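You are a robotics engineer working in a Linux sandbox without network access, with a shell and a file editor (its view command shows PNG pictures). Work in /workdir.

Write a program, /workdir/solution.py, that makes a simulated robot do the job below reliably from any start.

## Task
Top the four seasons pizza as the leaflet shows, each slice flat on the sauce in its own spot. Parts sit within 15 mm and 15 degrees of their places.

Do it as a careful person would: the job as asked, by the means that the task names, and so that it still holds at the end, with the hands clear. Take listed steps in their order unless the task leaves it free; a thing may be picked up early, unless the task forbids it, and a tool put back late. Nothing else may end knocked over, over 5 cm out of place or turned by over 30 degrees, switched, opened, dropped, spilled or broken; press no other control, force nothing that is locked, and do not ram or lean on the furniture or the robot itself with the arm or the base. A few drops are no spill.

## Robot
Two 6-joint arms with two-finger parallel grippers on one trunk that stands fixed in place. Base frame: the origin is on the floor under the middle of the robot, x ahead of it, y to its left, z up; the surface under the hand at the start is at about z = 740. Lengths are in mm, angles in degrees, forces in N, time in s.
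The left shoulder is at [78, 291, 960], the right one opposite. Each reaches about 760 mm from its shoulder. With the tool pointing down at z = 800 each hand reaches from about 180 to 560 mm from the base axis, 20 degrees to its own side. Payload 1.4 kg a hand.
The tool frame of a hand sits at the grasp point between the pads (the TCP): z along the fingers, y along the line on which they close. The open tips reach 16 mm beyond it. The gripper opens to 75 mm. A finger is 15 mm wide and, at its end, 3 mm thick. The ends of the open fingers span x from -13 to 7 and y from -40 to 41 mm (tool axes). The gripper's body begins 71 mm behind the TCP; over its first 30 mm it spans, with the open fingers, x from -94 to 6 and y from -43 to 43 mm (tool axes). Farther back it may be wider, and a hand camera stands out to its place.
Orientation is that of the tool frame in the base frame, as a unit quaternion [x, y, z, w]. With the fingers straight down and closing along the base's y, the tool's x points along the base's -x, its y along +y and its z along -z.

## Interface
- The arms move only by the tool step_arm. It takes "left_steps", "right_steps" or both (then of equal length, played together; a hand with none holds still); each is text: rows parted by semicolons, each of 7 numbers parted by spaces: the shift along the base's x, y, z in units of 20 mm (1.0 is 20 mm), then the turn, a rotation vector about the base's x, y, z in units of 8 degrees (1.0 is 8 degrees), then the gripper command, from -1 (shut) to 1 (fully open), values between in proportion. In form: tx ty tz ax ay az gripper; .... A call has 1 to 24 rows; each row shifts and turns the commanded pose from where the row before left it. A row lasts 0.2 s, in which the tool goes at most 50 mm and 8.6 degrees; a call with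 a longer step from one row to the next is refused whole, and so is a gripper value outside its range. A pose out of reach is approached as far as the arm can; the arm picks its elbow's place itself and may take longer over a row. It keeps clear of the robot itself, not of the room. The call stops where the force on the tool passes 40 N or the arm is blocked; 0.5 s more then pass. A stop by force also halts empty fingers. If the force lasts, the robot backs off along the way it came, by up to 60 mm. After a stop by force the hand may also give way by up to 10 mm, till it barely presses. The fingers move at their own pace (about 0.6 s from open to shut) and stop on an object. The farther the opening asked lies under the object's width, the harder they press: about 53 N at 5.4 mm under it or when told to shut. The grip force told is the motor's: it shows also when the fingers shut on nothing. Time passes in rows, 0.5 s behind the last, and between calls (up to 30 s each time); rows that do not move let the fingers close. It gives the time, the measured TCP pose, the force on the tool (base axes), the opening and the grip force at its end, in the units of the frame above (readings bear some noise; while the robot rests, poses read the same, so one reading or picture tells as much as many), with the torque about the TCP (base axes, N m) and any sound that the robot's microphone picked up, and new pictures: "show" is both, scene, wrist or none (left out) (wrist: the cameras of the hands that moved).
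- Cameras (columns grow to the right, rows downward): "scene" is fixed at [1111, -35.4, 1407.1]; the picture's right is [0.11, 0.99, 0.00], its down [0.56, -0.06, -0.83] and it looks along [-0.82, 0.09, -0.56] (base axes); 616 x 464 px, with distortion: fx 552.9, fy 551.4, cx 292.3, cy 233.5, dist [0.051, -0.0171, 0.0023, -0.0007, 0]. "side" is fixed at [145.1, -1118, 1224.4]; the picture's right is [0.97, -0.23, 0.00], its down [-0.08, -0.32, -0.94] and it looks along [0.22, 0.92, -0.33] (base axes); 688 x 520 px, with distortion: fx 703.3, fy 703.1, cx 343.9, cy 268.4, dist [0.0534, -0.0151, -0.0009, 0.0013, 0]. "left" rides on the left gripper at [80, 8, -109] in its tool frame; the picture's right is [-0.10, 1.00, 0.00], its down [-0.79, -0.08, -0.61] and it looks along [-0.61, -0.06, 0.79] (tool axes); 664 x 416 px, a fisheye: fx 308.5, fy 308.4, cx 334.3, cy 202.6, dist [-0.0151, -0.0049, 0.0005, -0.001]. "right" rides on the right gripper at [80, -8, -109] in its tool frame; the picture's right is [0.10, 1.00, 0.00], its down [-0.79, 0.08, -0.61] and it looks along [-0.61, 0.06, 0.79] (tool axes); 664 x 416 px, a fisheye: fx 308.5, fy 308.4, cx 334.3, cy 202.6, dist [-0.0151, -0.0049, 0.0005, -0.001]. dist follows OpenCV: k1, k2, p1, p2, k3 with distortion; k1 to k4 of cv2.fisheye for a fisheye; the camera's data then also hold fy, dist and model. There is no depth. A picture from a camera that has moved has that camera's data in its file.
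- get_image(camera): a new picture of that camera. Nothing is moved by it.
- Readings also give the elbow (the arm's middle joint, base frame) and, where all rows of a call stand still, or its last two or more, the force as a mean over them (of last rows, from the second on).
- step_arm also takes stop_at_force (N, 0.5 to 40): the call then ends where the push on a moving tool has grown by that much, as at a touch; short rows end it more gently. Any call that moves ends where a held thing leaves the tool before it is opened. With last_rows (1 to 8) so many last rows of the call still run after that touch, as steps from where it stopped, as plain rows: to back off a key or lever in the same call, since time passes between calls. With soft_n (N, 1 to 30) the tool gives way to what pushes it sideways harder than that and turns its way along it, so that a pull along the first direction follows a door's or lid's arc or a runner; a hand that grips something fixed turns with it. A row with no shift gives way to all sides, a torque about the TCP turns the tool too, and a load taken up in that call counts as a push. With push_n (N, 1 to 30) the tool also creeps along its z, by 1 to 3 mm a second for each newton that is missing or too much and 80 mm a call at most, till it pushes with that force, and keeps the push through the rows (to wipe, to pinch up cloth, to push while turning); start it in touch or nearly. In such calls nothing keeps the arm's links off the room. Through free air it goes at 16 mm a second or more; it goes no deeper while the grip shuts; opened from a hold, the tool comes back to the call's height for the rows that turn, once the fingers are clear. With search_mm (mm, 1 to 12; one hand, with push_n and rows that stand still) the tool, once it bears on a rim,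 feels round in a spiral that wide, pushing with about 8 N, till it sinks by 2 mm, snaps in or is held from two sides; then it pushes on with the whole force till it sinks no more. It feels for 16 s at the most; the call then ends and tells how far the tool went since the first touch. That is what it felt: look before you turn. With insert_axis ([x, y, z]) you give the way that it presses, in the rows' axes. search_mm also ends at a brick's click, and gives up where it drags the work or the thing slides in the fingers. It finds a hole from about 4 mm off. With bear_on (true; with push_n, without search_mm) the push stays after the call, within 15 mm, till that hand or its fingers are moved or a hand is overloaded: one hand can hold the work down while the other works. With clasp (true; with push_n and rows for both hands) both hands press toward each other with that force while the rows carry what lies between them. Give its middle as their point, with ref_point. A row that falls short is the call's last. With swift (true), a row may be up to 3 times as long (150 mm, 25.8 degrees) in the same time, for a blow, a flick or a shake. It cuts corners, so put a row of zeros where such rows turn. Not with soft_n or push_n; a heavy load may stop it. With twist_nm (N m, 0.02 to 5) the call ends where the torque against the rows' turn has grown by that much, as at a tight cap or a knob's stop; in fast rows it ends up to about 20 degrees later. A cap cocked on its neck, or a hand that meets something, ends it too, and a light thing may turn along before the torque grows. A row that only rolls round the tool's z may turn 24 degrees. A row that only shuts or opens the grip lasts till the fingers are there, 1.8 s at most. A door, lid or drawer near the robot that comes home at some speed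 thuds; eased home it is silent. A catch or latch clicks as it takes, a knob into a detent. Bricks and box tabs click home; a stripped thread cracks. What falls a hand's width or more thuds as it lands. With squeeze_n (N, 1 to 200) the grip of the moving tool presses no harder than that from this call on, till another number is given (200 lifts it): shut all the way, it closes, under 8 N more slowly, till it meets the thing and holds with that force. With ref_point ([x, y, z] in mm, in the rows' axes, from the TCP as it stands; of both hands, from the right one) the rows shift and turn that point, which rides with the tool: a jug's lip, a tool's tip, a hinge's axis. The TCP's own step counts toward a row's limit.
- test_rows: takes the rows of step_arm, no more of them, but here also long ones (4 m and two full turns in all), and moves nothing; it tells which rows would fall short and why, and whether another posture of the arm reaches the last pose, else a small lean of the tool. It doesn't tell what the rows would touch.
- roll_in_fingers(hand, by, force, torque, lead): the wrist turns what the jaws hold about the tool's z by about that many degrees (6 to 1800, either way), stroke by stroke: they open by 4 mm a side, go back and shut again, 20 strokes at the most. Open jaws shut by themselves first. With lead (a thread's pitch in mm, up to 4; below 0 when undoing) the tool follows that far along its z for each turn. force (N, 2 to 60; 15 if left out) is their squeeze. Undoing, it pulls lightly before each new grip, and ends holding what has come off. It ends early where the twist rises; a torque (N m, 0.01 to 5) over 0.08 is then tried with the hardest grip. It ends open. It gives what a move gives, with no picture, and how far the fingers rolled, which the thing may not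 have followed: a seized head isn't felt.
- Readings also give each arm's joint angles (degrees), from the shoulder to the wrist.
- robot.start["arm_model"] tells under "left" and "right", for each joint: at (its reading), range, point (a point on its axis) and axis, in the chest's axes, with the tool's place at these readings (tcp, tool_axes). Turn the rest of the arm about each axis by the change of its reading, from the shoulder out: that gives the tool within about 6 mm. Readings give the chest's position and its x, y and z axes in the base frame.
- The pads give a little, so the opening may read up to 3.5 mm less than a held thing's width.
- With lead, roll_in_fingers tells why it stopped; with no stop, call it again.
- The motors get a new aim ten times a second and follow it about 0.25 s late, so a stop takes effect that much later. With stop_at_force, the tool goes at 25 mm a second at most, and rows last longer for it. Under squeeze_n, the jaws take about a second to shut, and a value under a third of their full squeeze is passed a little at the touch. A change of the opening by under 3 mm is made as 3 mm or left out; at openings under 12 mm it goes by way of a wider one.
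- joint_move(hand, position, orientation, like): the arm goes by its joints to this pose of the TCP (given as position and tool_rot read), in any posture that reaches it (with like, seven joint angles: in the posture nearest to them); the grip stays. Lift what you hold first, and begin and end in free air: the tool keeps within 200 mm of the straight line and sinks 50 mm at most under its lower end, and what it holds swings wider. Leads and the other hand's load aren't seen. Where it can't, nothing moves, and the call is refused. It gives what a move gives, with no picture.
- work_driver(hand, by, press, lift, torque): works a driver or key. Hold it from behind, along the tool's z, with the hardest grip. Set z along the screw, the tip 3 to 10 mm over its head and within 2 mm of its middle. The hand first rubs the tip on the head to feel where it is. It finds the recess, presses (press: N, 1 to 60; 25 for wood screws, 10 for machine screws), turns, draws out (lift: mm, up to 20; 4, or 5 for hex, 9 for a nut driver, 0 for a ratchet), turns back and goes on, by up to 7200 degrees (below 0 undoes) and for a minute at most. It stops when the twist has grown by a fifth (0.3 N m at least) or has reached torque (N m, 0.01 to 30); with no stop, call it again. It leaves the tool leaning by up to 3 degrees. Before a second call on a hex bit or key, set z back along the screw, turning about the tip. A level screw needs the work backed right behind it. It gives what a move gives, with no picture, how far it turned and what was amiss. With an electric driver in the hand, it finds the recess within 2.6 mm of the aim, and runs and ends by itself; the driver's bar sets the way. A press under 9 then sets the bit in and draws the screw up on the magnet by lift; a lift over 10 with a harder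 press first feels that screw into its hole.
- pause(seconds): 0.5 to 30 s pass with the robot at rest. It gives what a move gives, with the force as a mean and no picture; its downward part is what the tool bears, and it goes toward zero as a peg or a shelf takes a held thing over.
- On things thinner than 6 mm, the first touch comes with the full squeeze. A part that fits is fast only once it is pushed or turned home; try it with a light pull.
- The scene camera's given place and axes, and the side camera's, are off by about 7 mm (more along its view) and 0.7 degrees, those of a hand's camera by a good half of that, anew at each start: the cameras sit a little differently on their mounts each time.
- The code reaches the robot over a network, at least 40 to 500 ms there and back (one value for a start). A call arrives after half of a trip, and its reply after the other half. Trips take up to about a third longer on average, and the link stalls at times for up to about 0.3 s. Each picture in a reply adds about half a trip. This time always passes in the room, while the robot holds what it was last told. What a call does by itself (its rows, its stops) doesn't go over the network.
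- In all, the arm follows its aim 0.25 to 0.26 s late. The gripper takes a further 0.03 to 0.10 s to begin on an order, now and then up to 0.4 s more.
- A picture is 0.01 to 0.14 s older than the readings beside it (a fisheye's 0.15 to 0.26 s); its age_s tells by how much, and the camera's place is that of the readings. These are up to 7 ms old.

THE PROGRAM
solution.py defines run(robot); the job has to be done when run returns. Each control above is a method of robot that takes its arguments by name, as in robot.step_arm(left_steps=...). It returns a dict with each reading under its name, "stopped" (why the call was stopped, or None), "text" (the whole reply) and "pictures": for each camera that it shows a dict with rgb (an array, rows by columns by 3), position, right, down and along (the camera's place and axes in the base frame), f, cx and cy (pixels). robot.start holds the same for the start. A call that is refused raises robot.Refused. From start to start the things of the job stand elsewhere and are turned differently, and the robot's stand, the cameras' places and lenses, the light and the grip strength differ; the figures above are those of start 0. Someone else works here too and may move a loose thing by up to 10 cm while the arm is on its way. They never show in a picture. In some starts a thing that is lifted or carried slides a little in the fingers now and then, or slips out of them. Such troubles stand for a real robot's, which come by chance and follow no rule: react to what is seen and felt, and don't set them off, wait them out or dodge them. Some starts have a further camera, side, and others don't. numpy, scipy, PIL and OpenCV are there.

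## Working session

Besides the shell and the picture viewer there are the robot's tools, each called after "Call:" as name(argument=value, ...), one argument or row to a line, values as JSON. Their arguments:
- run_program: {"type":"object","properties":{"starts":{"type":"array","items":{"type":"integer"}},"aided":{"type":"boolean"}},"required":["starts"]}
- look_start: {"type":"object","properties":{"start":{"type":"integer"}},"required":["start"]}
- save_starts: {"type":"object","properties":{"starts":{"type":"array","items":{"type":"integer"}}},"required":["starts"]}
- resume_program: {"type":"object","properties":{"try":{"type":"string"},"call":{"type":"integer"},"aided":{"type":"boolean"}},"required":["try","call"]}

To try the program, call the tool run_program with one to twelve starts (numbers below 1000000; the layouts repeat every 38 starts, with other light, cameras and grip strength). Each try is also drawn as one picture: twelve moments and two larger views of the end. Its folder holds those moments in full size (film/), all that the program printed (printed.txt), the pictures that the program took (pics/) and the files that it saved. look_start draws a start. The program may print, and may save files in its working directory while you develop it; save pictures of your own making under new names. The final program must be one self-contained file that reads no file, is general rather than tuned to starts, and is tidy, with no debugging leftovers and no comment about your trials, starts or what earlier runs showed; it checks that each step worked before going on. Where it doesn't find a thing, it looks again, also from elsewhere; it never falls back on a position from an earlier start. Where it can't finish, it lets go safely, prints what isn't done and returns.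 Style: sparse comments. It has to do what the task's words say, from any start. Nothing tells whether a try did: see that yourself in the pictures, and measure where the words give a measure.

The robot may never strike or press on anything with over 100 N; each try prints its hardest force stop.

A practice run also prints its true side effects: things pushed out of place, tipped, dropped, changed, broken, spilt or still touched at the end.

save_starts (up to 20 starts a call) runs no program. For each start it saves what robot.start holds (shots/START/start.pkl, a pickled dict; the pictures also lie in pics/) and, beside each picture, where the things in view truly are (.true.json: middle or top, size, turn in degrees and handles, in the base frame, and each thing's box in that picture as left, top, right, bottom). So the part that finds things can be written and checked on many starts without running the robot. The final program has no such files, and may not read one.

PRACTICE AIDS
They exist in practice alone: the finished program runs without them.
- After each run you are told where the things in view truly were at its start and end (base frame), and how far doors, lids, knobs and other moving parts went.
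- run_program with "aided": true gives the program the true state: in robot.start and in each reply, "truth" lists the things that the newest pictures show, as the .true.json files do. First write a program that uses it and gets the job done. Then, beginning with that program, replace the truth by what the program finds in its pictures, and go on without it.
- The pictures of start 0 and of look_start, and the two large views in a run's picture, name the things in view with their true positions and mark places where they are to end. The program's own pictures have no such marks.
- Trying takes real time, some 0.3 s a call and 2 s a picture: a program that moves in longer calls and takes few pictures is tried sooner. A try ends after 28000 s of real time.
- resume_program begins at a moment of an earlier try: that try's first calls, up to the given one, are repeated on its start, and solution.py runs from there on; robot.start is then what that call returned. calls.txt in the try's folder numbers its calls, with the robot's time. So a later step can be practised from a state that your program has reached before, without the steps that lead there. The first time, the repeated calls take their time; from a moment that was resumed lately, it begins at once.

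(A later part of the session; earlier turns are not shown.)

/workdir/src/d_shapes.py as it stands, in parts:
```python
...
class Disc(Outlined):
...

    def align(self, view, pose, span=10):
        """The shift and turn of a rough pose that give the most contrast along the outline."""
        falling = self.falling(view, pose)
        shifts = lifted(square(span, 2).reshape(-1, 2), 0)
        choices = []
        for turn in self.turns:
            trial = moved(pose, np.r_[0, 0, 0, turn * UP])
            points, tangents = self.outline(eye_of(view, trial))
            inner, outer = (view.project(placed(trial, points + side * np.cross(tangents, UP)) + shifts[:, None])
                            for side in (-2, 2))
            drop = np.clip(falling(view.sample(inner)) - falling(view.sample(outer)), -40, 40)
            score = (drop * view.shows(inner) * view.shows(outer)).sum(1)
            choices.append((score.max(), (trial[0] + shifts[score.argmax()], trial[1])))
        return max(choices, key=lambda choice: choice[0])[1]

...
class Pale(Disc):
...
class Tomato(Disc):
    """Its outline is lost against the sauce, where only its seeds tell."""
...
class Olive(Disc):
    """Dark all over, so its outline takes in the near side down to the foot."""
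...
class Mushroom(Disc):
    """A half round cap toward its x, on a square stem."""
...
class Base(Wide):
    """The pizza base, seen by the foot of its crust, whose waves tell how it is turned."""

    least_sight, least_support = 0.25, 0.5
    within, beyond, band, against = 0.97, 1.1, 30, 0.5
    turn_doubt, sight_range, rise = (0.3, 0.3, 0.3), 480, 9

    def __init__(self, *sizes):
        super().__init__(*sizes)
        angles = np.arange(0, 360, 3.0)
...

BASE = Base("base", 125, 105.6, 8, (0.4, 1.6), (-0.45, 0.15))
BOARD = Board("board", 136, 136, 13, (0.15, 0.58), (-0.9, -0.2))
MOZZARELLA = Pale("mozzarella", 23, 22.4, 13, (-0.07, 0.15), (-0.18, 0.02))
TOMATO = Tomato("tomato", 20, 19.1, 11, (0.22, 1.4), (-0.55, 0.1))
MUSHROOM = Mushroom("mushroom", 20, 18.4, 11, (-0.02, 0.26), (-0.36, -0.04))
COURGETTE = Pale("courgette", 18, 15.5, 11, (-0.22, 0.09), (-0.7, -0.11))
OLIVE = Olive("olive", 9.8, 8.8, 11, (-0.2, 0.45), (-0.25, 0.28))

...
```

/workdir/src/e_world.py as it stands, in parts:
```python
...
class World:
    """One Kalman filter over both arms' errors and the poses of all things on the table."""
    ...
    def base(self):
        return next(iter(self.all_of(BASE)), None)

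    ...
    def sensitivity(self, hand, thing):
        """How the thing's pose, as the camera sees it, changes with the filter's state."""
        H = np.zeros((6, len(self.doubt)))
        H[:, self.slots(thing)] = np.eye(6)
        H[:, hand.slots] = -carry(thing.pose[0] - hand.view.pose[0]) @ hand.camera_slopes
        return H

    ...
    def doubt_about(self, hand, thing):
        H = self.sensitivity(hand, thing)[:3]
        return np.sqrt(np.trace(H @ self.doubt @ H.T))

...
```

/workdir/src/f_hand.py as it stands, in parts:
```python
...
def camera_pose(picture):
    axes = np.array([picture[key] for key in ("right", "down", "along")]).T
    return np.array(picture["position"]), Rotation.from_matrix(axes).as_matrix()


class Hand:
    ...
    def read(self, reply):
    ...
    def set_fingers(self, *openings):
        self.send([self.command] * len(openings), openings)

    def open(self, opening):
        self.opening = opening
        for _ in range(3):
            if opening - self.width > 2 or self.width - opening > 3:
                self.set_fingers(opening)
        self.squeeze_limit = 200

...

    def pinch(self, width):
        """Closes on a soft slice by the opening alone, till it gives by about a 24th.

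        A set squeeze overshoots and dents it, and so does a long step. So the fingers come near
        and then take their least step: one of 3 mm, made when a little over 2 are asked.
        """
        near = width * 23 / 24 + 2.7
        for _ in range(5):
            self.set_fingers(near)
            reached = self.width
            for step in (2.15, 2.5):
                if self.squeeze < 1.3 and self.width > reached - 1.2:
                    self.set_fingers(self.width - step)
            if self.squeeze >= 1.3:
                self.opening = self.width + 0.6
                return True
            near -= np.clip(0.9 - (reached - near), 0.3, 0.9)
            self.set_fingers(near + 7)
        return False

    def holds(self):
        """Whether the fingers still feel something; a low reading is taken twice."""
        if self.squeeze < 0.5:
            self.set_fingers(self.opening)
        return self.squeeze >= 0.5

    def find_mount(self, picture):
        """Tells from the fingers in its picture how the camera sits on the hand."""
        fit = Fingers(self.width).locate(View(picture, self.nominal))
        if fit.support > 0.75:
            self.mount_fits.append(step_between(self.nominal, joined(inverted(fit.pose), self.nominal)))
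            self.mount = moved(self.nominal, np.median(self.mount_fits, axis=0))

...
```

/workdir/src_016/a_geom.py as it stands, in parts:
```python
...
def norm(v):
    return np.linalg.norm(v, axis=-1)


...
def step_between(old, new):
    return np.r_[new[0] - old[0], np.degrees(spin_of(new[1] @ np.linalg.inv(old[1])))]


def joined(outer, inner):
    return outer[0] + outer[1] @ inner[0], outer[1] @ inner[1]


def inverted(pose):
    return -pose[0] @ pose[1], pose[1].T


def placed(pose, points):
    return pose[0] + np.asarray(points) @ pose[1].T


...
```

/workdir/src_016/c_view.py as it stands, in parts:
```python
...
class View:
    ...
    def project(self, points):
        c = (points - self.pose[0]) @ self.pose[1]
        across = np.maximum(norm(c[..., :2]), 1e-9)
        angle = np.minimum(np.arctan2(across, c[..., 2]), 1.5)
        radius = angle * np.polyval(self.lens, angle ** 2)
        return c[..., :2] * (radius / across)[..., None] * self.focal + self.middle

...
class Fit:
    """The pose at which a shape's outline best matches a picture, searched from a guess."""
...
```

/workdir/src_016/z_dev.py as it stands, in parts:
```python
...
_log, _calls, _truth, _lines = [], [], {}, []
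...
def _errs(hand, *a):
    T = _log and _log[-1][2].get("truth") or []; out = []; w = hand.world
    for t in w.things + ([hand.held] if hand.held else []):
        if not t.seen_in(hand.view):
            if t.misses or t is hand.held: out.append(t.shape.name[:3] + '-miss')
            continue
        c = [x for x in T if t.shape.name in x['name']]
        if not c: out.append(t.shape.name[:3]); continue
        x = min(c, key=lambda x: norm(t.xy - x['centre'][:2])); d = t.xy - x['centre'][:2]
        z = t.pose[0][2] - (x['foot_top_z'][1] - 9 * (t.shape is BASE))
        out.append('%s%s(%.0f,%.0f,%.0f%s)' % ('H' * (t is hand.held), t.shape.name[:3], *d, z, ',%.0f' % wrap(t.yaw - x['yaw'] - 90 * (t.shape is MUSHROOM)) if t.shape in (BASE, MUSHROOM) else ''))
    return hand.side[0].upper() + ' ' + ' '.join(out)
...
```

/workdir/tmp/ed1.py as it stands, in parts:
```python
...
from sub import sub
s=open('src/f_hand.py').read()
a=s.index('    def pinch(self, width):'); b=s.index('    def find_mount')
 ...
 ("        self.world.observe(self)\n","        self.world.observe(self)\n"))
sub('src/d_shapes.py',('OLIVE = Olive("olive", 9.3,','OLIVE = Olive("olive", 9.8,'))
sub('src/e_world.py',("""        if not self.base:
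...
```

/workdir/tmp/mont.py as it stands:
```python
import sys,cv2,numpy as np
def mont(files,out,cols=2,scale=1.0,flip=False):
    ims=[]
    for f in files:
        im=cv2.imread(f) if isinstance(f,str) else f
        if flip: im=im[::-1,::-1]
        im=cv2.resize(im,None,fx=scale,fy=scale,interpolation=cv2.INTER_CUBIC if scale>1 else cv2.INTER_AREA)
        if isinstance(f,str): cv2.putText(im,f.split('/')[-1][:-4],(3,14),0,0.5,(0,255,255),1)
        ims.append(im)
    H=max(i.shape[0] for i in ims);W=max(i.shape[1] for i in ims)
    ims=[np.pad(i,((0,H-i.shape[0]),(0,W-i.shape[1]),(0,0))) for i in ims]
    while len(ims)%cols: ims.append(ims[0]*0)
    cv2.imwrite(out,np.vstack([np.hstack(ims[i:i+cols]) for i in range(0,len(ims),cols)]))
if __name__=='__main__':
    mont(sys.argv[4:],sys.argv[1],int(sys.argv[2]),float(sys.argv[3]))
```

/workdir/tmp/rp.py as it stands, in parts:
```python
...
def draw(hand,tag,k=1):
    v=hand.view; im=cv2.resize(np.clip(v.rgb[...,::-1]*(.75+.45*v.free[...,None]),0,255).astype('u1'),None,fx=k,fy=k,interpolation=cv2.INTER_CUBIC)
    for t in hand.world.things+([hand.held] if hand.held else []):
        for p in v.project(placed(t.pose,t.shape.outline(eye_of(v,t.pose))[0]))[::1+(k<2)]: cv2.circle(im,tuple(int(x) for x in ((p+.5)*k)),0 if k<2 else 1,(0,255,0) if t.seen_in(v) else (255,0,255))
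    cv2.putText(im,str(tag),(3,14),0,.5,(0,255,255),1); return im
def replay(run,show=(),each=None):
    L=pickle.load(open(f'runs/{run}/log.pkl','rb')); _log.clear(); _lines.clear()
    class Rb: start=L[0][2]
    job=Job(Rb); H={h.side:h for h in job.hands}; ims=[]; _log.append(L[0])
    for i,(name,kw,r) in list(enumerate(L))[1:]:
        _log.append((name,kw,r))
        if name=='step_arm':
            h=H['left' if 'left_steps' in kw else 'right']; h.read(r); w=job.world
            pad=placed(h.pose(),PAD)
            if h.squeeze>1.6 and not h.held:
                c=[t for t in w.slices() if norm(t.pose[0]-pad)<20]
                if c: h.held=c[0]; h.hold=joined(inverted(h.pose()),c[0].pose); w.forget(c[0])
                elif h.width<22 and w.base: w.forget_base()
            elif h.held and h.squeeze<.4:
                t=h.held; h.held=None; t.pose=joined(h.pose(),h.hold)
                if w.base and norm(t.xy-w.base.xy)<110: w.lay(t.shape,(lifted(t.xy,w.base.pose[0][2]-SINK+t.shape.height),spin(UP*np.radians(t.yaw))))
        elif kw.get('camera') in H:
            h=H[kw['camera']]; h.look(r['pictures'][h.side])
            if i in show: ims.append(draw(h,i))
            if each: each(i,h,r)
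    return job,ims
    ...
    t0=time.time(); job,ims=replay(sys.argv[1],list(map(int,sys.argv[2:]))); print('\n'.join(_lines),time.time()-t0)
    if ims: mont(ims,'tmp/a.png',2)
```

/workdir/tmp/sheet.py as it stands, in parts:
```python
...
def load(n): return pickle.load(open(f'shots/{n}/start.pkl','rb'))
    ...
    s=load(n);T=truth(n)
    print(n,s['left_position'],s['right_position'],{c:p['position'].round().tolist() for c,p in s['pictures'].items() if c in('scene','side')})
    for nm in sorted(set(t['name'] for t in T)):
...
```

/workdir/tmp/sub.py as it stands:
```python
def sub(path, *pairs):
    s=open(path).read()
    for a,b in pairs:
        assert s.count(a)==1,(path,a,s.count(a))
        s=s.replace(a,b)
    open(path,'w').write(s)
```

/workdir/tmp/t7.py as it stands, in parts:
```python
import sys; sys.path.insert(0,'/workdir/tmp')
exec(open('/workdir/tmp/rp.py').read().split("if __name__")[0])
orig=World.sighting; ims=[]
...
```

```bash
cd /workdir; cut -c1-220 runs/019_start4/trace.txt | grep -v " move \| shift \|set_fing\|landing" | head -120
```

```text
3 4s look () -> None L bas(-4,6,-3,2) tom(-12,3,2) mus(-6,3,-0,2) oli(-141,802,-0) boa +1
4 4s forget_base () -> None  +0
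5 8s look () -> None L boa bas(-6,3,-2,-0) +1
1 8s find_base () -> True  +5
8 16s look () -> None R mus(-6,2,-0,-0) boa(-5,2,-0) bas(-6,1,-2,0) +1
9 16s seat () -> [497.1,48.8]  +0
12 26s forget_base () -> None  +0
11 26s look () -> None L  +1
9 26s stroke (L [[590.7,93.2,762.8,400.0,31.0],[559.7,35.7,762.8,383.3,31.0],[513.9,-11.1,762.8,366.7,31.0],[456.9,-44.1,762.8,350.0,31.0]]) -> [516.8,181.3]  +3
12 26s forget_base () -> None  +0
13 30s look () -> None L boa bas(-6,2,-2,0) +1
12 30s find_base ([516.8,181.3]) -> True  +2
14 30s seat () -> [497.0,49.4]  +0
16 35s forget_base () -> None  +0
15 35s look () -> None L  +1
14 35s stroke (L [[591.0,94.3,762.9,400.0,31.0],[560.1,36.8,762.9,383.3,31.0],[514.2,-10.0,762.9,366.7,31.0],[457.2,-43.1,762.9,350.0,31.0]]) -> [517.1,182.4]  +2
16 35s forget_base () -> None  +0
17 38s look () -> None L boa bas(-6,2,-2,0) +1
16 38s find_base ([517.1,182.4]) -> True  +2
18 38s seat () -> [496.8,49.2]  +0
20 43s forget_base () -> None  +0
19 43s look () -> None L  +1
18 43s stroke (L [[590.8,93.5,763.0,400.0,31.0],[559.8,36.1,763.0,383.3,31.0],[513.9,-10.7,763.0,366.7,31.0],[456.9,-43.8,763.0,350.0,31.0]]) -> [516.8,181.6]  +2
20 43s forget_base () -> None  +0
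21 47s look () -> None L boa bas(-6,2,-2,-0) +1
20 47s find_base ([516.8,181.6]) -> True  +2
22 47s seat () -> [496.7,48.9]  +0
24 52s forget_base () -> None  +0
23 52s look () -> None L  +1
22 52s stroke (L [[591.4,93.5,763.5,400.0,31.0],[560.4,36.0,763.5,383.3,31.0],[514.6,-10.8,763.5,366.7,31.0],[457.6,-43.9,763.5,350.0,31.0]]) -> [517.5,181.6]  +2
24 52s forget_base () -> None  +0
25 55s look () -> None L bas(-12,3,-4,0) boa(-11,10,-0) +1
24 55s find_base ([517.5,181.6]) -> True  +2
26 55s seat () -> [490.9,56.5]  +0
28 61s forget_base () -> None  +0
27 61s look () -> None L  +1
26 61s stroke (L [[584.7,95.4,760.1,400.0,26.0],[553.8,37.9,760.1,383.3,26.0],[507.9,-8.9,760.1,366.7,26.0],[450.9,-41.9,760.1,350.0,26.0]]) -> [510.8,183.5]  +2
28 61s forget_base () -> None  +0
29 64s look () -> None L boa bas(-15,4,-8,-0) +1
28 64s find_base ([510.8,183.5]) -> True  +2
30 64s seat () -> [488.5,55.9]  +0
32 69s forget_base () -> None  +0
31 69s look () -> None L  +1
30 69s stroke (L [[584.6,91.4,755.7,400.0,31.0],[556.4,35.2,755.7,384.2,31.0],[514.2,-11.7,755.7,368.3,31.0],[461.2,-46.6,755.7,352.5,31.0]]) -> [510.6,179.5]  +2
32 69s forget_base () -> None  +0
33 73s look () -> None L bas(-6,1,-1,0) boa +1
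32 73s find_base ([510.6,179.5]) -> True  +2
34 73s seat () -> [497.0,46.8]  +0
35 78s look () -> None L bas(-4,1,-1,-0) +1
38 85s shut () -> 13.8  +1
   STOP 39 stopped in row 12 (left hand): the held thing left the tool; the commanded pose is now the
34 91s stroke (L [[594.2,89.0,763.5,400.0,36.0],[563.3,31.5,763.5,383.3,36.0],[517.4,-15.3,763.5,366.7,36.0],[460.4,-48.3,763.5,350.0,36.0]]) -> [506.4,101.4]  +8
42 91s forget_base () -> None  +0
43 94s look () -> None L boa(-4,0,0) bas(-4,0,0,-1) mus(-3,0,-0,0) mus(-3,-1,-0,-1) +1
42 94s find_base ([506.4,101.4]) -> True  +2
44 94s seat () -> [497.8,47.5]  +0
45 98s look () -> None L bas(-4,2,0,-0) mus(-6,2,-0,0) +1
48 105s shut () -> 16.0  +1
44 112s stroke (L [[571.5,222.9,762.3,330.0,31.0],[593.9,186.2,762.3,318.3,31.0],[608.2,145.5,762.3,306.7,31.0],[613.9,102.6,762.3,295.0,31.0]]) -> [509.3,55.4]  +8
52 112s forget_base () -> None  +0
53 114s look () -> None L boa(-3,1,0) mus(-6,2,-0,1) mus(-5,2,-0,0) bas(-4,2,0,1) oli(-2,0,0) oli(-2,0,0) +1
52 114s find_base ([509.3,55.4]) -> True  +2
54 114s seat () -> [498.9,48.4]  +0
56 124s look () -> None R mus(-6,2,-0,-1) mus(-5,1,-0,-0) bas(-4,1,0,1) +1
59 131s shut () -> 16.3  +1
   STOP 60 stopped in row 5 (right hand): the held thing left the tool; the commanded pose is now the
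54 136s stroke (R [[597.1,5.8,762.7,410.0,36.0],[564.5,-34.0,762.7,395.0,36.0],[522.9,-64.1,762.7,380.0,36.0],[474.9,-82.6,762.7,365.0,36.0]]) -> [503.4,70.1]  +9
63 136s forget_base () -> None  +0
65 142s look () -> None L boa(-4,1,0) mus(-5,1,-1,0) mus(-5,1,-1,-0) oli(-3,0,-0) oli(-3,0,-0) bas(-4,1,-0,-0) +1
63 142s find_base ([503.4,70.1]) -> True  +3
66 142s seat () -> [498.4,48.1]  +0
68 151s look () -> None R boa(-3,1,0) mus(-5,2,-0,-1) mus(-4,1,-1,-0) oli(-3,1,0) bas(-4,2,-0,-0) moz(-3,2,0) oli(-3,1,-0) +1
72 160s shut () -> 15.4  +1
66 166s stroke (R [[524.5,-46.2,762.6,370.0,14.0],[491.2,-55.1,762.6,360.0,14.0],[456.8,-58.2,762.6,350.0,14.0],[422.4,-55.3,762.6,340.0,14.0]]) -> [462.4,53.2]  +10
76 166s forget_base () -> None  +0
78 172s look () -> None L boa(-3,2,-0) mus(-5,2,-0,-0) mus(-4,2,-0,-0) oli(-2,0,-0) bas(-4,1,0,0) +1
76 172s find_base ([462.4,53.2]) -> True  +3
79 172s seat () -> [498.9,48.3]  +0
80 177s look () -> None L tom(-6,2,0) mus(-5,2,-0,-0) mus(-5,1,-0,-0) bas(-5,1,1,0) +1
83 184s shut () -> 16.3  +1
79 190s stroke (L [[426.9,166.3,762.4,380.0,14.0],[452.7,168.9,762.4,372.5,14.0],[478.6,168.2,762.4,365.0,14.0],[504.2,164.0,762.4,357.5,14.0]]) -> [498.3,48.5]  +8
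87 190s forget_base () -> None  +0
88 192s look () -> None L boa(-4,1,-0) mus(-5,1,-0,-0) mus(-5,1,-1,-0) oli(-3,-0,-0) oli(-3,1,0) bas(-4,1,0,1) +1
87 192s find_base ([498.3,48.5]) -> True  +2
89 192s seat () -> [498.9,47.4]  +0
90 196s look () -> None L mus(-5,1,-0,-0) mus(-4,1,-1,0) moz(-4,2,1) bas(-5,1,-0,1) +1
93 202s shut () -> 15.0  +1
89 207s stroke (L [[494.7,162.0,762.3,360.0,14.0],[503.2,162.5,762.3,357.5,14.0],[511.7,162.6,762.3,355.0,14.0],[520.3,162.4,762.3,352.5,14.0]]) -> [505.1,48.3]  +8
97 207s forget_base () -> None  +0
98 209s look () -> None L boa(-4,1,-0) mus(-5,1,-0,-0) mus(-4,1,-1,0) oli(-3,0,-0) oli(-3,0,-0) bas(-4,1,0,1) +1
97 209s find_base ([505.1,48.3]) -> True  +2
99 209s seat () -> [498.9,47.2]  +0
9 209s seat_base () -> True  +90
99 209s plan_transfer (mozz[609, -180, 758] spot[0, 0] (R L)) -> (R 20 g10)  +0
101 216s look () -> None R boa moz(-4,2,1) oli(-4,1,0) bas(-4,1,0,1) cou(-2,1,-0) +1
102 216s plan_transfer (mozz[609, -180, 758] spot[0, 0] (R)) -> (R 20 g10)  +0
99 227s pick (mozz[609, -180, 758] spot[0, 0]) -> R  +10
110 230s look () -> None R mus(-5,2,-0,-0) mus(-5,1,-0,-0) bas(-4,1,0,1) Hmoz(-1,3,-1) +1
117 239s look () -> None R mus(-5,2,-0,-0) mus(-5,1,-0,-0) bas(-4,1,0,0) moz(-4,1,0) +1
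109 239s place (R spot[0, 0]) -> None  +9
118 239s plan_transfer (toma[446, 470, 751] spot[34, 34] (L R)) -> (L 14 g80)  +0
120 248s look () -> None L tom(-6,2,0) tom(-6,1,1) +1
121 248s plan_transfer (toma[446, 470, 751] spot[34, 34] (L)) -> (L 14 g80)  +0
118 256s pick (toma[446, 470, 751] spot[34, 34]) -> L  +8
127 260s look () -> None L mus(-6,1,-0,-0) mus(-5,1,-0,0) bas(-4,1,-0,1) moz(-4,1,0) Htom(-5,2,-2) +1
133 268s look () -> None L mus(-6,2,-0,-0) mus(-5,1,-0,0) bas(-4,1,-0,1) moz(-4,1,0) tom(-4,1,-0) +1
126 268s place (L spot[34, 34]) -> None  +8
134 268s plan_transfer (toma[314, 445, 752] spot[37, 75] (L R)) -> (L 14 g40)  +0
135 272s look () -> None L mus(-6,1,0,-0) mus(-6,2,-0,-0) mus(-5,2,-0,-0) tom(-7,1,1) tom(-6,2,1) +1
136 272s plan_transfer (toma[314, 445, 752] spot[37, 75] (L)) -> (L 14 g-20)  +0
137 277s look () -> None L tom(-6,1,1) tom(-6,2,1) +1
138 277s plan_transfer (toma[315, 445, 752] spot[37, 75] (L)) -> (L 14 g-20)  +0
134 285s pick (toma[314, 445, 752] spot[37, 75]) -> L  +10
145 290s look () -> None L mus(-6,1,0,-0) mus(-6,2,-0,-0) bas(-4,2,-0,0) moz(-4,1,-0) tom(-4,2,0) Htom(-5,4,-2) +1
150 296s look () -> None L mus(-6,1,0,-0) mus(-6,2,-0,-0) bas(-5,2,-0,0) moz(-4,1,-0) tom(-4,2,0) tom(-4,2,-0) +1
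144 296s place (L spot[37, 75]) -> None  +7
151 296s plan_transfer (toma[298, 343, 752] spot[75, 37] (L R)) -> (L 20 g70)  +0
152 299s look () -> None L mus(-6,1,0,-0) boa mus(-6,2,-0,-0) mus(-5,1,-0,0) tom(-6,1,1) tom(-4,2,0) +1
153 299s plan_transfer (toma[299, 343, 752] spot[75, 37] (L)) -> (L 20 g70)  +0
151 307s pick (toma[298, 343, 752] spot[75, 37]) -> L  +7
```

```bash
cd /workdir; cp -r src src_019; cat > tmp/e1.py <<'EOF'
import sys; sys.path.insert(0,'tmp')
from sub import sub
sub('src/d_shapes.py',
('''    def align(self, view, pose, span=10):
        pose = Fit(view, self, super().align(view, pose, span), [15, 15, 20, 5, 5, 0.1], (14, 9, 6, 4)).pose
''','''    def centred(self, view, pose, span):
        return Fit(view, self, super().align(view, pose, span), [15, 15, 20, 5, 5, 0.1], (14, 9, 6, 4)).pose

    def measure(self, view, guess):
        fits = [super().measure(view, guess)]
        if not fits[0] or fits[0].support < 0.8:
            fits.append(super().measure(view, self.centred(view, guess, 16)))
        return max(filter(None, fits), key=lambda fit: fit.support, default=None)

    def align(self, view, pose, span=10):
        pose = self.centred(view, pose, span)
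'''),
('(0.4, 1.6), (-0.45, 0.15))','(0.3, 1.6), (-0.45, 0.15))'),
('Pale("mozzarella", 23,','Pale("mozzarella", 22.75,'),
('Tomato("tomato", 20,','Tomato("tomato", 19.75,'),
('Mushroom("mushroom", 20,','Mushroom("mushroom", 20.3,'),
('Olive("olive", 9.8,','Olive("olive", 9.95,'))
s=open('src/f_hand.py').read()
a=s.index('    def pinch(self'); b=s.index('    def find_mount')
s=s[:a]+'''    def pinch(self, width):
        """Closes on a soft slice by the opening alone.

        A set squeeze overshoots and dents it, and so does a step begun in touch. So the fingers
        stop short of it and then take their least step: one of 3 mm, made when over 2 are asked.
        """
        near = width + 1.8
        for _ in range(6):
            self.set_fingers(near)
            reached = self.width
            if reached > near - 0.45 and self.squeeze < 0.4:
                for step in (2.15, 2.4):
                    if self.width > reached - 1.2:
                        self.set_fingers(self.width - step)
            if self.squeeze >= 0.4:
                self.opening = self.width + 0.6
                if self.squeeze >= 1 or self.felt() >= 1:
                    return True
            if self.width < reached - 1.2:
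                near = self.width + 1.9 + self.squeeze / 2
            self.set_fingers(near + 7)
        return False

    def felt(self):
        self.set_fingers(self.opening)
        return self.squeeze

    def holds(self):
        """Whether the fingers still feel something; the reading is noisy, so a low one is repeated."""
        return self.squeeze >= 0.35 or self.felt() >= 0.35 or self.felt() >= 0.35

'''+s[b:]
open('src/f_hand.py','w').write(s)
EOF
python3 tmp/e1.py; python3 tmp/rp.py 019_start4 | cut -c1-200 | head -30; cat tmp/exp_grip3.py; cat tmp/fd.py
```

```text
4 4s look () -> None L bas(-4,6,-3,2) tom(-12,3,2) mus(-7,3,-0,1) oli(-141,802,-0) boa +0
6 8s look () -> None L bas(-7,3,-3,0) boa +0
9 16s look () -> None R bas(-6,1,-2,0) mus(-6,2,-0,-0) boa(-5,2,-0) +0
12 26s forget_base () -> None  +0
12 26s look () -> None L  +0
14 30s look () -> None L boa bas(-6,2,-2,0) +0
16 35s forget_base () -> None  +0
16 35s look () -> None L  +0
18 38s look () -> None L boa bas(-6,2,-2,0) +0
20 43s forget_base () -> None  +0
20 43s look () -> None L  +0
22 47s look () -> None L boa bas(-6,2,-2,-0) +0
24 52s forget_base () -> None  +0
24 52s look () -> None L  +0
26 55s look () -> None L bas(-12,3,-4,0) boa(-11,9,-0) +0
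28 61s forget_base () -> None  +0
28 61s look () -> None L  +0
30 64s look () -> None L boa bas(-15,3,-8,0) +0
32 69s forget_base () -> None  +0
32 69s look () -> None L  +0
34 73s look () -> None L bas(-6,1,-1,0) boa +0
36 78s look () -> None L bas(-5,-0,-1,-0) +0
39 85s forget_base () -> None  +0
44 94s look () -> None L boa(-4,-0,0) bas(-4,-0,0,-1) mus(-3,-0,-0,-0) mus(-3,-2,-0,-1) +0
46 98s look () -> None L bas(-5,1,0,-0) mus(-5,1,-0,-0) +0
49 105s forget_base () -> None  +0
54 114s look () -> None L boa(-4,1,0) mus(-5,1,-0,0) mus(-5,1,-0,-0) bas(-4,1,0,1) oli(-4,-0,0) oli(-4,0,0) +0
57 124s look () -> None R mus(-6,1,-0,-1) mus(-5,1,-0,-0) bas(-4,1,-0,0) +0
60 131s forget_base () -> None  +0
66 142s look () -> None L boa(-4,1,0) mus(-5,1,-1,0) mus(-5,0,-0,-0) oli(-4,0,-0) oli(-4,0,-0) bas(-5,1,-0,-0) +0


_SQ = {}
def _both(robot, hands, f, tag=None, wiggle=False):
    kw = {}
    for h in hands:
        g = f(h)
        kw[h.side + '_steps'] = ';'.join('0 0 %.3f 0 0 0 %.4f' % (wiggle * 0.005 * (-1) ** k, o / 37.5 - 1) for k, o in enumerate(g))
        h.opening = g[-1]; h.w0, h.f0 = h.width, h.squeeze
    t0 = next(r['time'] for _, _, r in _log[::-1] if 'time' in r)
    r = robot.step_arm(**kw, **_SQ)
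    for h in hands:
        h.read(r)
        if r['stopped']: h.stay()
        if tag:
            dent = bool(h.squeeze < .35 and h.width < h.W - 1.2)
            h.notes.append('%s%.1f%s>%.1f/%.1f%s%s%s' % (tag, h.w0 - h.W, '/%.1f' % h.f0 if h.f0 > .25 else '', h.width - h.W, h.squeeze, '!' if r['stopped'] and h.side in r['stopped'] else '', ' t%.1f' % (r['time'] - t0) if r['time'] - t0 > 1.55 else '', ' DENT' * dent))
            h.dented |= dent

class _NoSq:
    def __init__(s, r): s.r = r
    def __getattr__(s, n): return getattr(s.r, n)
    def step_arm(s, squeeze_n=None, **kw): return s.r.step_arm(**kw, **_SQ)

def _slices(robot, job):
    w = job.world
    L, R = job.hands
    job.look_at_base(R, w.base.xy)
    job.use = lambda hand: hand
    job.look_from(R, 400, -260, 860, 0, 8); job.look_from(L, 400, 320, 860, 0, 8); job.look_from(R, 480, -240, 850, 0, 14); job.look_from(L, 280, 360, 870, 0, 0)
    done = []
    pairs = [(MUSHROOM, COURGETTE), (TOMATO, MOZZARELLA), (MUSHROOM, COURGETTE), (TOMATO, COURGETTE)]
    for n, (a, b) in enumerate(pairs):
        hands = []
        for hand, shape in ((L, a), (R, b)):
            c = [t for t in w.all_of(shape) if all(norm(t.xy - d) > 20 for d in done)]
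            if not c: continue
            thing = max(c, key=lambda t: t.xy[0]); done.append(thing.xy.copy())
            job.nearest_hands = lambda xy: [hand]
            plan = job.hover(thing, next(s for s in job.spots if s.shape is shape))
            if not plan: continue
            _, pitch, grip = plan
            st = grip.stance(thing.xy, thing.yaw, thing.floor + 2.5, pitch)
            hand.open(grip.width + 9); hand.shift(at_height(st, thing.pose[0][2] + 4), 2); hand.shift(st)
            hands.append(hand); hand.W = grip.width - .5 * (shape in (TOMATO, MOZZARELLA)); hand.notes = [shape.name, 'W%.1f' % hand.W, str(len(_log))]; hand.dented = False
        every = list(hands)
        def G(f, *a, **k):
            live = [h for h in hands if not h.dented]
            if live: _both(robot, live, f, *a, **k)
        def series(near, close, count):
            G(lambda h: [h.W + near + 7]); G(lambda h: [h.W + near])
            for k in range(count):
                close()
                if k < count - 1: G(lambda h: [h.width + 2.2])
        pulse = lambda: G(lambda h: [h.width - 2.2, h.width - 1.3], 'p', True)
        still = lambda: G(lambda h: [h.width - 2.15], 's')
        for near in (1.2, .8, .4, .4, -.2, -.2): series(near, pulse, 3)
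        for h in hands: h.notes.append('\n   ')
        for near in (.6, .2, -.2, .2, -.2): series(near, still, 2)
        for h in hands: h.notes.append('\n   ')
        for near in (.2, -.2, -.4):
            series(near, lambda: G(lambda h: [h.width - 1.0] * 4, 'k', True), 1)
            still()
        for h in every: h.dented = False
        G(lambda h: [h.W + 8])
        for h in every: _say('RES', ' '.join(h.notes)); h.rise(); h.look()

def _exp(robot):
    robot = _NoSq(robot)
    job = Job(robot)
    job.find_base()
    if norm(job.world.base.xy - [372, 37]) > 25: _SQ['squeeze_n'] = 200
    _slices(robot, job)
_run = _exp
import pickle,sys,numpy as np
def calls(run):
    L=pickle.load(open(f'runs/{run}/log.pkl','rb')); prev=L[0][2]; lastn='start'
    for i,(n,kw,r) in enumerate(L):
        if n=='step_arm':
            out=[]
            for side in('left','right'):
                if side+'_steps' in kw:
                    rows=np.array([[float(x) for x in row.split()] for row in kw[side+'_steps'].split(';')])
                    out.append(dict(i=i,side=side,n=len(rows),still=not rows[:,:6].any(),ask=(rows[:,6]+1)*37.5,w0=prev[side+'_width'],f0=prev[side+'_finger_force'],w=r[side+'_width'],f=r[side+'_finger_force'],dt=r['time']-prev['time'],stop=bool(r['stopped']),sq=kw.get('squeeze_n'),after=lastn,both=len([k for k in kw if 'steps' in k])))
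            yield from out
            prev=r
        lastn=n
if __name__=='__main__':
  for run in sys.argv[1:]:
    print(run); s=[]
    for c in calls(run):
        if c['still'] and c['n']==1 and c['after']=='step_arm' and 1.5<c['w0']-c['ask'][-1]<3 and c['sq']==200:
            s.append('%d:%.1f/%.1f>%.1f>%.1f/%.1f t%.1f%s'%(c['i'],c['w0'],c['f0'],c['ask'][-1],c['w'],c['f'],c['dt'],'!'*c['stop']))
    print(' | '.join(s))
```

```bash
cd /workdir; cat > tmp/t8.py <<'EOF'
import sys; sys.path.insert(0,'/workdir/tmp')
exec(open('/workdir/tmp/rp.py').read().split("if __name__")[0])
orig=World.absorb; ims=[]
def absorb(s,hand,thing,fit):
    H=s.sensitivity(hand,thing); sd=np.sqrt(np.diag(H@s.doubt@H.T)); d=step_between(thing.pose,fit.pose)
    out=orig(s,hand,thing,fit)
    print(len(_log)-1,thing.shape.name[:4],'sd',sd,'d',d,'sup %.2f sight %.2f'%(fit.support,fit.sight),out, s.errors[hand.slots][:6])
    return out
World.absorb=absorb
def each(i,h,r):
    b=[t for t in r['truth'] if t['name']=='pizza base']
    if b: print('   truth',b[0]['centre'],b[0]['foot_top_z'],b[0]['tilt'], np.degrees(h.q), h.world.base and (h.world.base.pose[0],h.world.base.pose[1][:2,2]*57.3))
    if i>int(sys.argv[2]): raise SystemExit
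replay(sys.argv[1],each=each)
EOF
python3 tmp/t8.py 019_start4 14
```

```text
3 base sd [38.59 33.95 12.83  2.7   3.3  30.21] d [-9.32  5.94  8.96 -1.29 -2.4  -0.03] sup 1.00 sight 0.80 True [0.01 0.11 0.07 1.82 1.08 0.  ]
3 toma sd [34.22 31.14  4.71  1.01  1.01 30.19] d [ 0.33  0.43 -0.6  -1.52  1.1   0.01] sup 1.00 sight 1.00 True [ 0.02  0.1   0.06  1.84  1.27 -0.04]
3 mush sd [32.06 31.06  2.43  0.92  0.99 30.17] d [ 0.44 -0.06 -1.23 -1.93 -0.62 -0.01] sup 1.00 sight 1.00 True [ 0.02  0.08  0.06  1.97  1.39 -0.06]
3 oliv sd [35.79 30.96  4.15  0.89  0.95 30.17] d [-0.56 -1.98  1.47 -6.4   1.15  0.07] sup 0.73 sight 1.00 True [ 0.03  0.07  0.05  1.91  1.53 -0.07]
3 boar sd [34.53 31.08  1.76  0.56  0.67 30.13] d [ 0.02 -0.03 -0.03 -0.01 -0.18 -0.  ] sup 1.00 sight 0.60 True [ 0.03  0.07  0.05  1.94  1.52 -0.07]
   truth [523.0, 180.0, 763.0] [753.0, 773.0] 1 [ 0.  25.2 97.1 49.7 90.1 -0.1] (array([519.19, 185.98, 761.35]), array([-0.15, -0.29]))
5 base sd [5.6  3.45 2.03 0.38 0.41 1.15] d [-2.64 -2.21  1.05  0.02  0.12 -0.39] sup 1.00 sight 0.91 True [ 0.01  0.1   0.08  1.92  1.08 -1.43]
5 boar sd [ 1.35  2.91  1.46  0.46  0.55 29.98] d [-1.2  -0.66 -1.56 -0.17 -0.23  0.  ] sup 1.00 sight 0.54 True [-0.01  0.08  0.09  1.84  1.1  -1.43]
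   truth [523.0, 180.0, 763.0] [753.0, 773.0] 1 [13.8 35.2 80.2 52.6 88.   0. ] (array([516.23, 183.19, 761.44]), array([-0.13, -0.17]))
8 base sd [22.71 19.56 16.6   3.08  3.06  3.58] d [ 4.44 -4.96  1.52  0.47  0.38 -0.23] sup 1.00 sight 0.82 True [ 0.11  0.04  0.01 -0.09  0.35 -0.34]
8 mush sd [2.47 2.46 1.89 0.82 0.87 2.37] d [ 2.01  5.91 -3.89  1.2  -0.05 -1.36] sup 1.00 sight 1.00 True [ 0.1   0.03  0.    0.01  0.05 -0.69]
8 boar sd [ 1.6   1.92  1.45  0.46  0.51 29.85] d [-0.83  0.68 -0.68 -0.08 -0.11  0.  ] sup 1.00 sight 0.29 True [ 0.1   0.03  0.    0.03 -0.02 -0.79]
   truth [523.0, 180.0, 763.0] [753.0, 773.0] 1 [46.6 54.5 52.9 46.4 89.9  0. ] (array([516.77, 181.4 , 761.55]), array([-0.03, -0.25]))
11 base sd [2.27 2.46 2.21 0.51 0.56 0.57] d [13.74 -5.45  5.44 -0.68 -2.71 -1.37] sup 0.89 sight 0.66 False [ 0.03  0.08  0.07  1.9   1.12 -1.4 ]
   truth [523.0, 180.0, 763.0] [753.0, 773.0] 1 [ 25.6  71.2  31.7  59.3 116.3  63.6] None
13 base sd [30.97 30.52  1.58  0.78  0.84 30.01] d [-0.01  0.    0.01  0.36  0.08  0.  ] sup 0.99 sight 0.92 True [ 0.03  0.08  0.08  1.88  1.1  -1.42]
13 boar sd [ 1.4   1.78  1.05  0.36  0.43 29.83] d [-1.22  1.69 -1.37 -0.44 -0.06 -0.  ] sup 0.96 sight 0.54 True [ 0.02  0.08  0.05  1.78  1.19 -1.54]
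   truth [523.0, 180.0, 763.0] [753.0, 773.0] 1 [14.3 34.3 81.4 52.1 88.7  1.3] (array([517.19, 182.14, 761.63]), array([-0.05, -0.19]))
15 base sd [2.28 2.35 2.06 0.54 0.59 0.75] d [10.32 -3.65  7.59 -0.36 -1.4   1.36] sup 0.85 sight 0.64 False [ 0.02  0.08  0.05  1.78  1.19 -1.54]
   truth [523.0, 180.0, 763.0] [753.0, 772.0] 0 [ 25.5  72.4  32.1  59.1 116.3  63.8] None
```

```bash
cd /workdir; cat > tmp/t7.py <<'EOF'
import sys; sys.path.insert(0,'/workdir/tmp')
exec(open('/workdir/tmp/rp.py').read().split("if __name__")[0])
orig=World.sighting; ims=[]
def sighting(s,hand,thing):
    out=orig(s,hand,thing)
    if thing.shape is BASE and len(_log)-1 in (11,35):
        v=hand.view; print(len(_log)-1,'doubt',s.doubt_about(hand,thing),out[0],out[1] and (out[1].support,step_between(thing.pose,out[1].pose)))
        print('  moved since', hand.reading[0]-_log[-2][2]['left_position'], _log[-1][2]['pictures']['left'].get('age_s'), _log[-2][1], _log[-2][2]['time']-_log[-3][2].get('time',0))
        ims.append(draw(hand,len(_log)-1))
        for p in v.project(placed(thing.pose,BASE.points)): cv2.circle(ims[-1],tuple(int(x) for x in p),1,(255,255,0))
        for p in v.project(placed(out[1].pose,BASE.points)): cv2.circle(ims[-1],tuple(int(x) for x in p),1,(0,255,0))
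    if len(_log)>37: mont(ims,'tmp/a.png',2); raise SystemExit
    return out
World.sighting=sighting
replay('019_start4')
EOF
python3 tmp/t7.py
```

```text
11 doubt 4.009405552582033 0.6428571428571429 (np.float64(0.8923076923076924), array([13.74, -5.45,  5.44, -0.68, -2.71, -1.37]))
  moved since [-1.09  1.12 -6.86] 0.196 {'left_steps': '0.4321 -0.5069 -0.1656 -0.0110 -0.1171 0.1492 0.0133;0.8641 -1.0148 -0.3318 -0.0146 -0.2331 0.2991 0.0133;1.2962 -1.5249 -0.4993 -0.0036 -0.3462 0.4505 0.0133;1.2966 -1.5280 -0.5013 0.0182 -0.3408 0.4528 0.0133;1.2973 -1.5310 -0.5032 0.0397 -0.3341 0.4549 0.0133;1.2984 -1.5340 -0.5050 0.0609 -0.3260 0.4569 0.0133;1.2998 -1.5368 -0.4776 0.0816 -0.3166 0.4589 0.0133;1.3016 -1.5394 -0.4764 0.1019 -0.3059 0.4607 0.0133;1.3036 -1.5418 -0.4782 0.1216 -0.2940 0.4623 0.0133;1.3059 -1.5440 -0.4800 0.1406 -0.2808 0.4638 0.0133;1.3084 -1.5459 -0.4819 0.1589 -0.2665 0.4651 0.0133;0.8737 -1.0315 -0.3223 0.1157 -0.1691 0.3107 0.0133;0.4373 -0.5160 -0.1614 0.0607 -0.0819 0.1555 0.0133;0.1942 0.2044 -0.0466 -0.0455 -0.0720 0.0219 0.0133', 'squeeze_n': 200} 3.5
35 doubt 3.9534320346582095 0.6421052631578947 (np.float64(0.8393522961934408), array([ 1.29, -3.14,  2.28,  0.01, -1.12, -0.61]))
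  moved since [ 0.3  -0.73  0.3 ] 0.184 {'left_steps': '0.2463 -0.2013 -0.1446 -0.0353 -0.1108 0.2559 0.0133;0.4924 -0.4043 -0.2899 -0.0583 -0.2238 0.5123 0.0133;0.7387 -0.6110 -0.4201 -0.0564 -0.3388 0.7696 0.0133;0.7397 -0.6164 -0.4052 -0.0190 -0.3388 0.7710 0.0133;0.7416 -0.6215 -0.4071 0.0184 -0.3348 0.7723 0.0133;0.7443 -0.6263 -0.4090 0.0551 -0.3268 0.7736 0.0133;0.7478 -0.6306 -0.4110 0.0910 -0.3148 0.7747 0.0133;0.7520 -0.6343 -0.4129 0.1254 -0.2990 0.7756 0.0133;0.7569 -0.6373 -0.4148 0.1581 -0.2796 0.7764 0.0133;0.5075 -0.4261 -0.2776 0.1224 -0.1738 0.5179 0.0133;0.2547 -0.2134 -0.1391 0.0661 -0.0828 0.2591 0.0133;0.0602 0.2341 -0.4691 -0.0190 0.0520 0.0150 0.0133', 'squeeze_n': 200} 78.4
```

View /workdir/tmp/a.png

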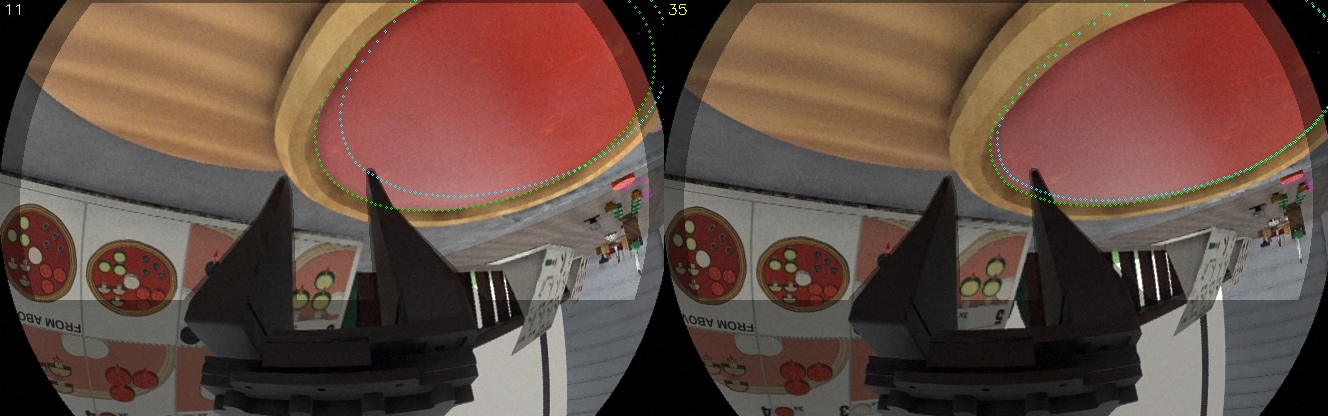

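```bash
cd /workdir; cat > tmp/t9.py <<'EOF'
import sys,pickle; sys.path.insert(0,'tmp')
exec(''.join(open(f'src/{f}.py').read() for f in('a_geom','b_arm','c_view','d_shapes','e_world','f_hand')))
np.set_printoptions(linewidth=200,suppress=True,precision=1)
for run in sys.argv[1:]:
    L=pickle.load(open(f'runs/{run}/log.pkl','rb')); S=L[0][2]; out=[]; ages=[]
    rd=lambda r,s:(np.array(r[s+'_position']),Rotation.from_quat(r[s+'_tool_rot']).as_matrix())
    nom={s:joined(inverted(rd(S,s)),camera_pose(S['pictures'][s])) for s in('left','right')}
    for i,(n,kw,r) in enumerate(L):
        if n=='get_image' and kw['camera'] in nom and L[i-1][0]=='step_arm':
            s=kw['camera']; d=step_between(rd(L[i-1][2],s),joined(camera_pose(r['pictures'][s]),inverted(nom[s])))
            out.append((norm(d[:3]),norm(d[3:]))); ages.append(r['pictures'][s]['age_s'])
    out=np.array(out); print(run,len(out),np.sort(out[:,0]),np.percentile(out[:,1],[50,90,100]),min(ages),max(ages), list(r.keys()) )
    print([k for k in L[3][2]], L[3][2].get('text'))
EOF
python3 tmp/t9.py 019_start4 019_start0 021_start5; head -20 runs/019_start4/calls.txt | cut -c1-100;  head -12 runs/019_start0/calls.txt | cut -c1-100
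```

```text
019_start4 72 [0.2 0.2 0.2 0.2 0.2 0.2 0.2 0.3 0.3 0.3 0.3 0.3 0.3 0.3 0.3 0.4 0.4 0.4 0.4 0.4 0.5 0.5 0.5 0.5 0.5 0.6 0.6 0.6 0.6 0.6 0.6 0.6 0.7 0.7 0.7 0.7 0.7 0.7 0.7 0.7 0.8 0.8 0.8 0.8 0.8 0.8 0.9 0.9 0.9
 0.9 0.9 1.  1.  1.  1.  1.1 1.1 1.2 1.4 1.4 1.6 1.6 1.9 1.9 2.  2.2 3.3 3.8 5.9 6.8 7.  7. ] [0.1 0.3 1.2] 0.151 0.212 ['stopped', 'text', 'taken', 'truth', 'pictures']
['stopped', 'text', 'taken', 'truth', 'pictures'] taken
019_start0 103 [0.2 0.2 0.2 0.2 0.3 0.3 0.3 0.3 0.3 0.3 0.4 0.4 0.4 0.4 0.4 0.4 0.4 0.4 0.4 0.4 0.4 0.4 0.4 0.4 0.5 0.5 0.5 0.5 0.5 0.5 0.5 0.5 0.5 0.5 0.5 0.5 0.5 0.5 0.5 0.5 0.5 0.5 0.5 0.5 0.5 0.6 0.6 0.6 0.6
 0.6 0.6 0.6 0.6 0.6 0.6 0.6 0.6 0.6 0.6 0.6 0.6 0.6 0.6 0.6 0.6 0.6 0.6 0.7 0.7 0.7 0.7 0.7 0.7 0.7 0.7 0.7 0.7 0.8 0.8 0.8 0.8 0.8 0.8 0.8 0.9 0.9 0.9 0.9 0.9 0.9 1.  1.  1.1 1.1 1.1 1.2 1.2 1.3
 1.4 1.4 1.5 1.6 1.6] [0.1 0.2 0.3] 0.16 0.229 ['stopped', 'text', 'taken', 'truth', 'pictures']
['stopped', 'text', 'taken', 'truth', 'pictures'] taken
021_start5 24 [0.2 0.2 0.2 0.3 0.4 0.4 0.4 0.4 0.5 0.5 0.6 0.6 0.6 0.6 0.7 0.7 0.9 0.9 1.  1.1 1.1 1.4 1.4 1.6] [0.1 0.2 0.5] 0.18 0.243 ['stopped', 'text', 'taken', 'truth', 'pictures']
['stopped', 'text', 'taken', 'truth', 'pictures'] taken
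1 1.6 s step_arm
2 3.7 s step_arm
3 3.9 s get_image
4 7.8 s step_arm
5 8.0 s get_image
6 12.8 s step_arm
7 16.5 s step_arm
8 16.7 s get_image
9 22.8 s step_arm
10 26.3 s step_arm
11 26.5 s get_image
12 29.5 s step_arm
13 29.7 s get_image
14 34.9 s step_arm
15 35.1 s get_image
16 38.1 s step_arm
17 38.3 s get_image
18 43.4 s step_arm
19 43.6 s get_image
20 46.8 s step_arm
1 2.6 s step_arm
2 4.6 s step_arm
3 4.8 s get_image
4 9.0 s step_arm
5 9.2 s get_image
6 14.2 s step_arm
7 17.4 s step_arm
8 17.5 s get_image
9 22.9 s step_arm
10 25.6 s step_arm
11 25.7 s get_image
12 28.9 s step_arm
```

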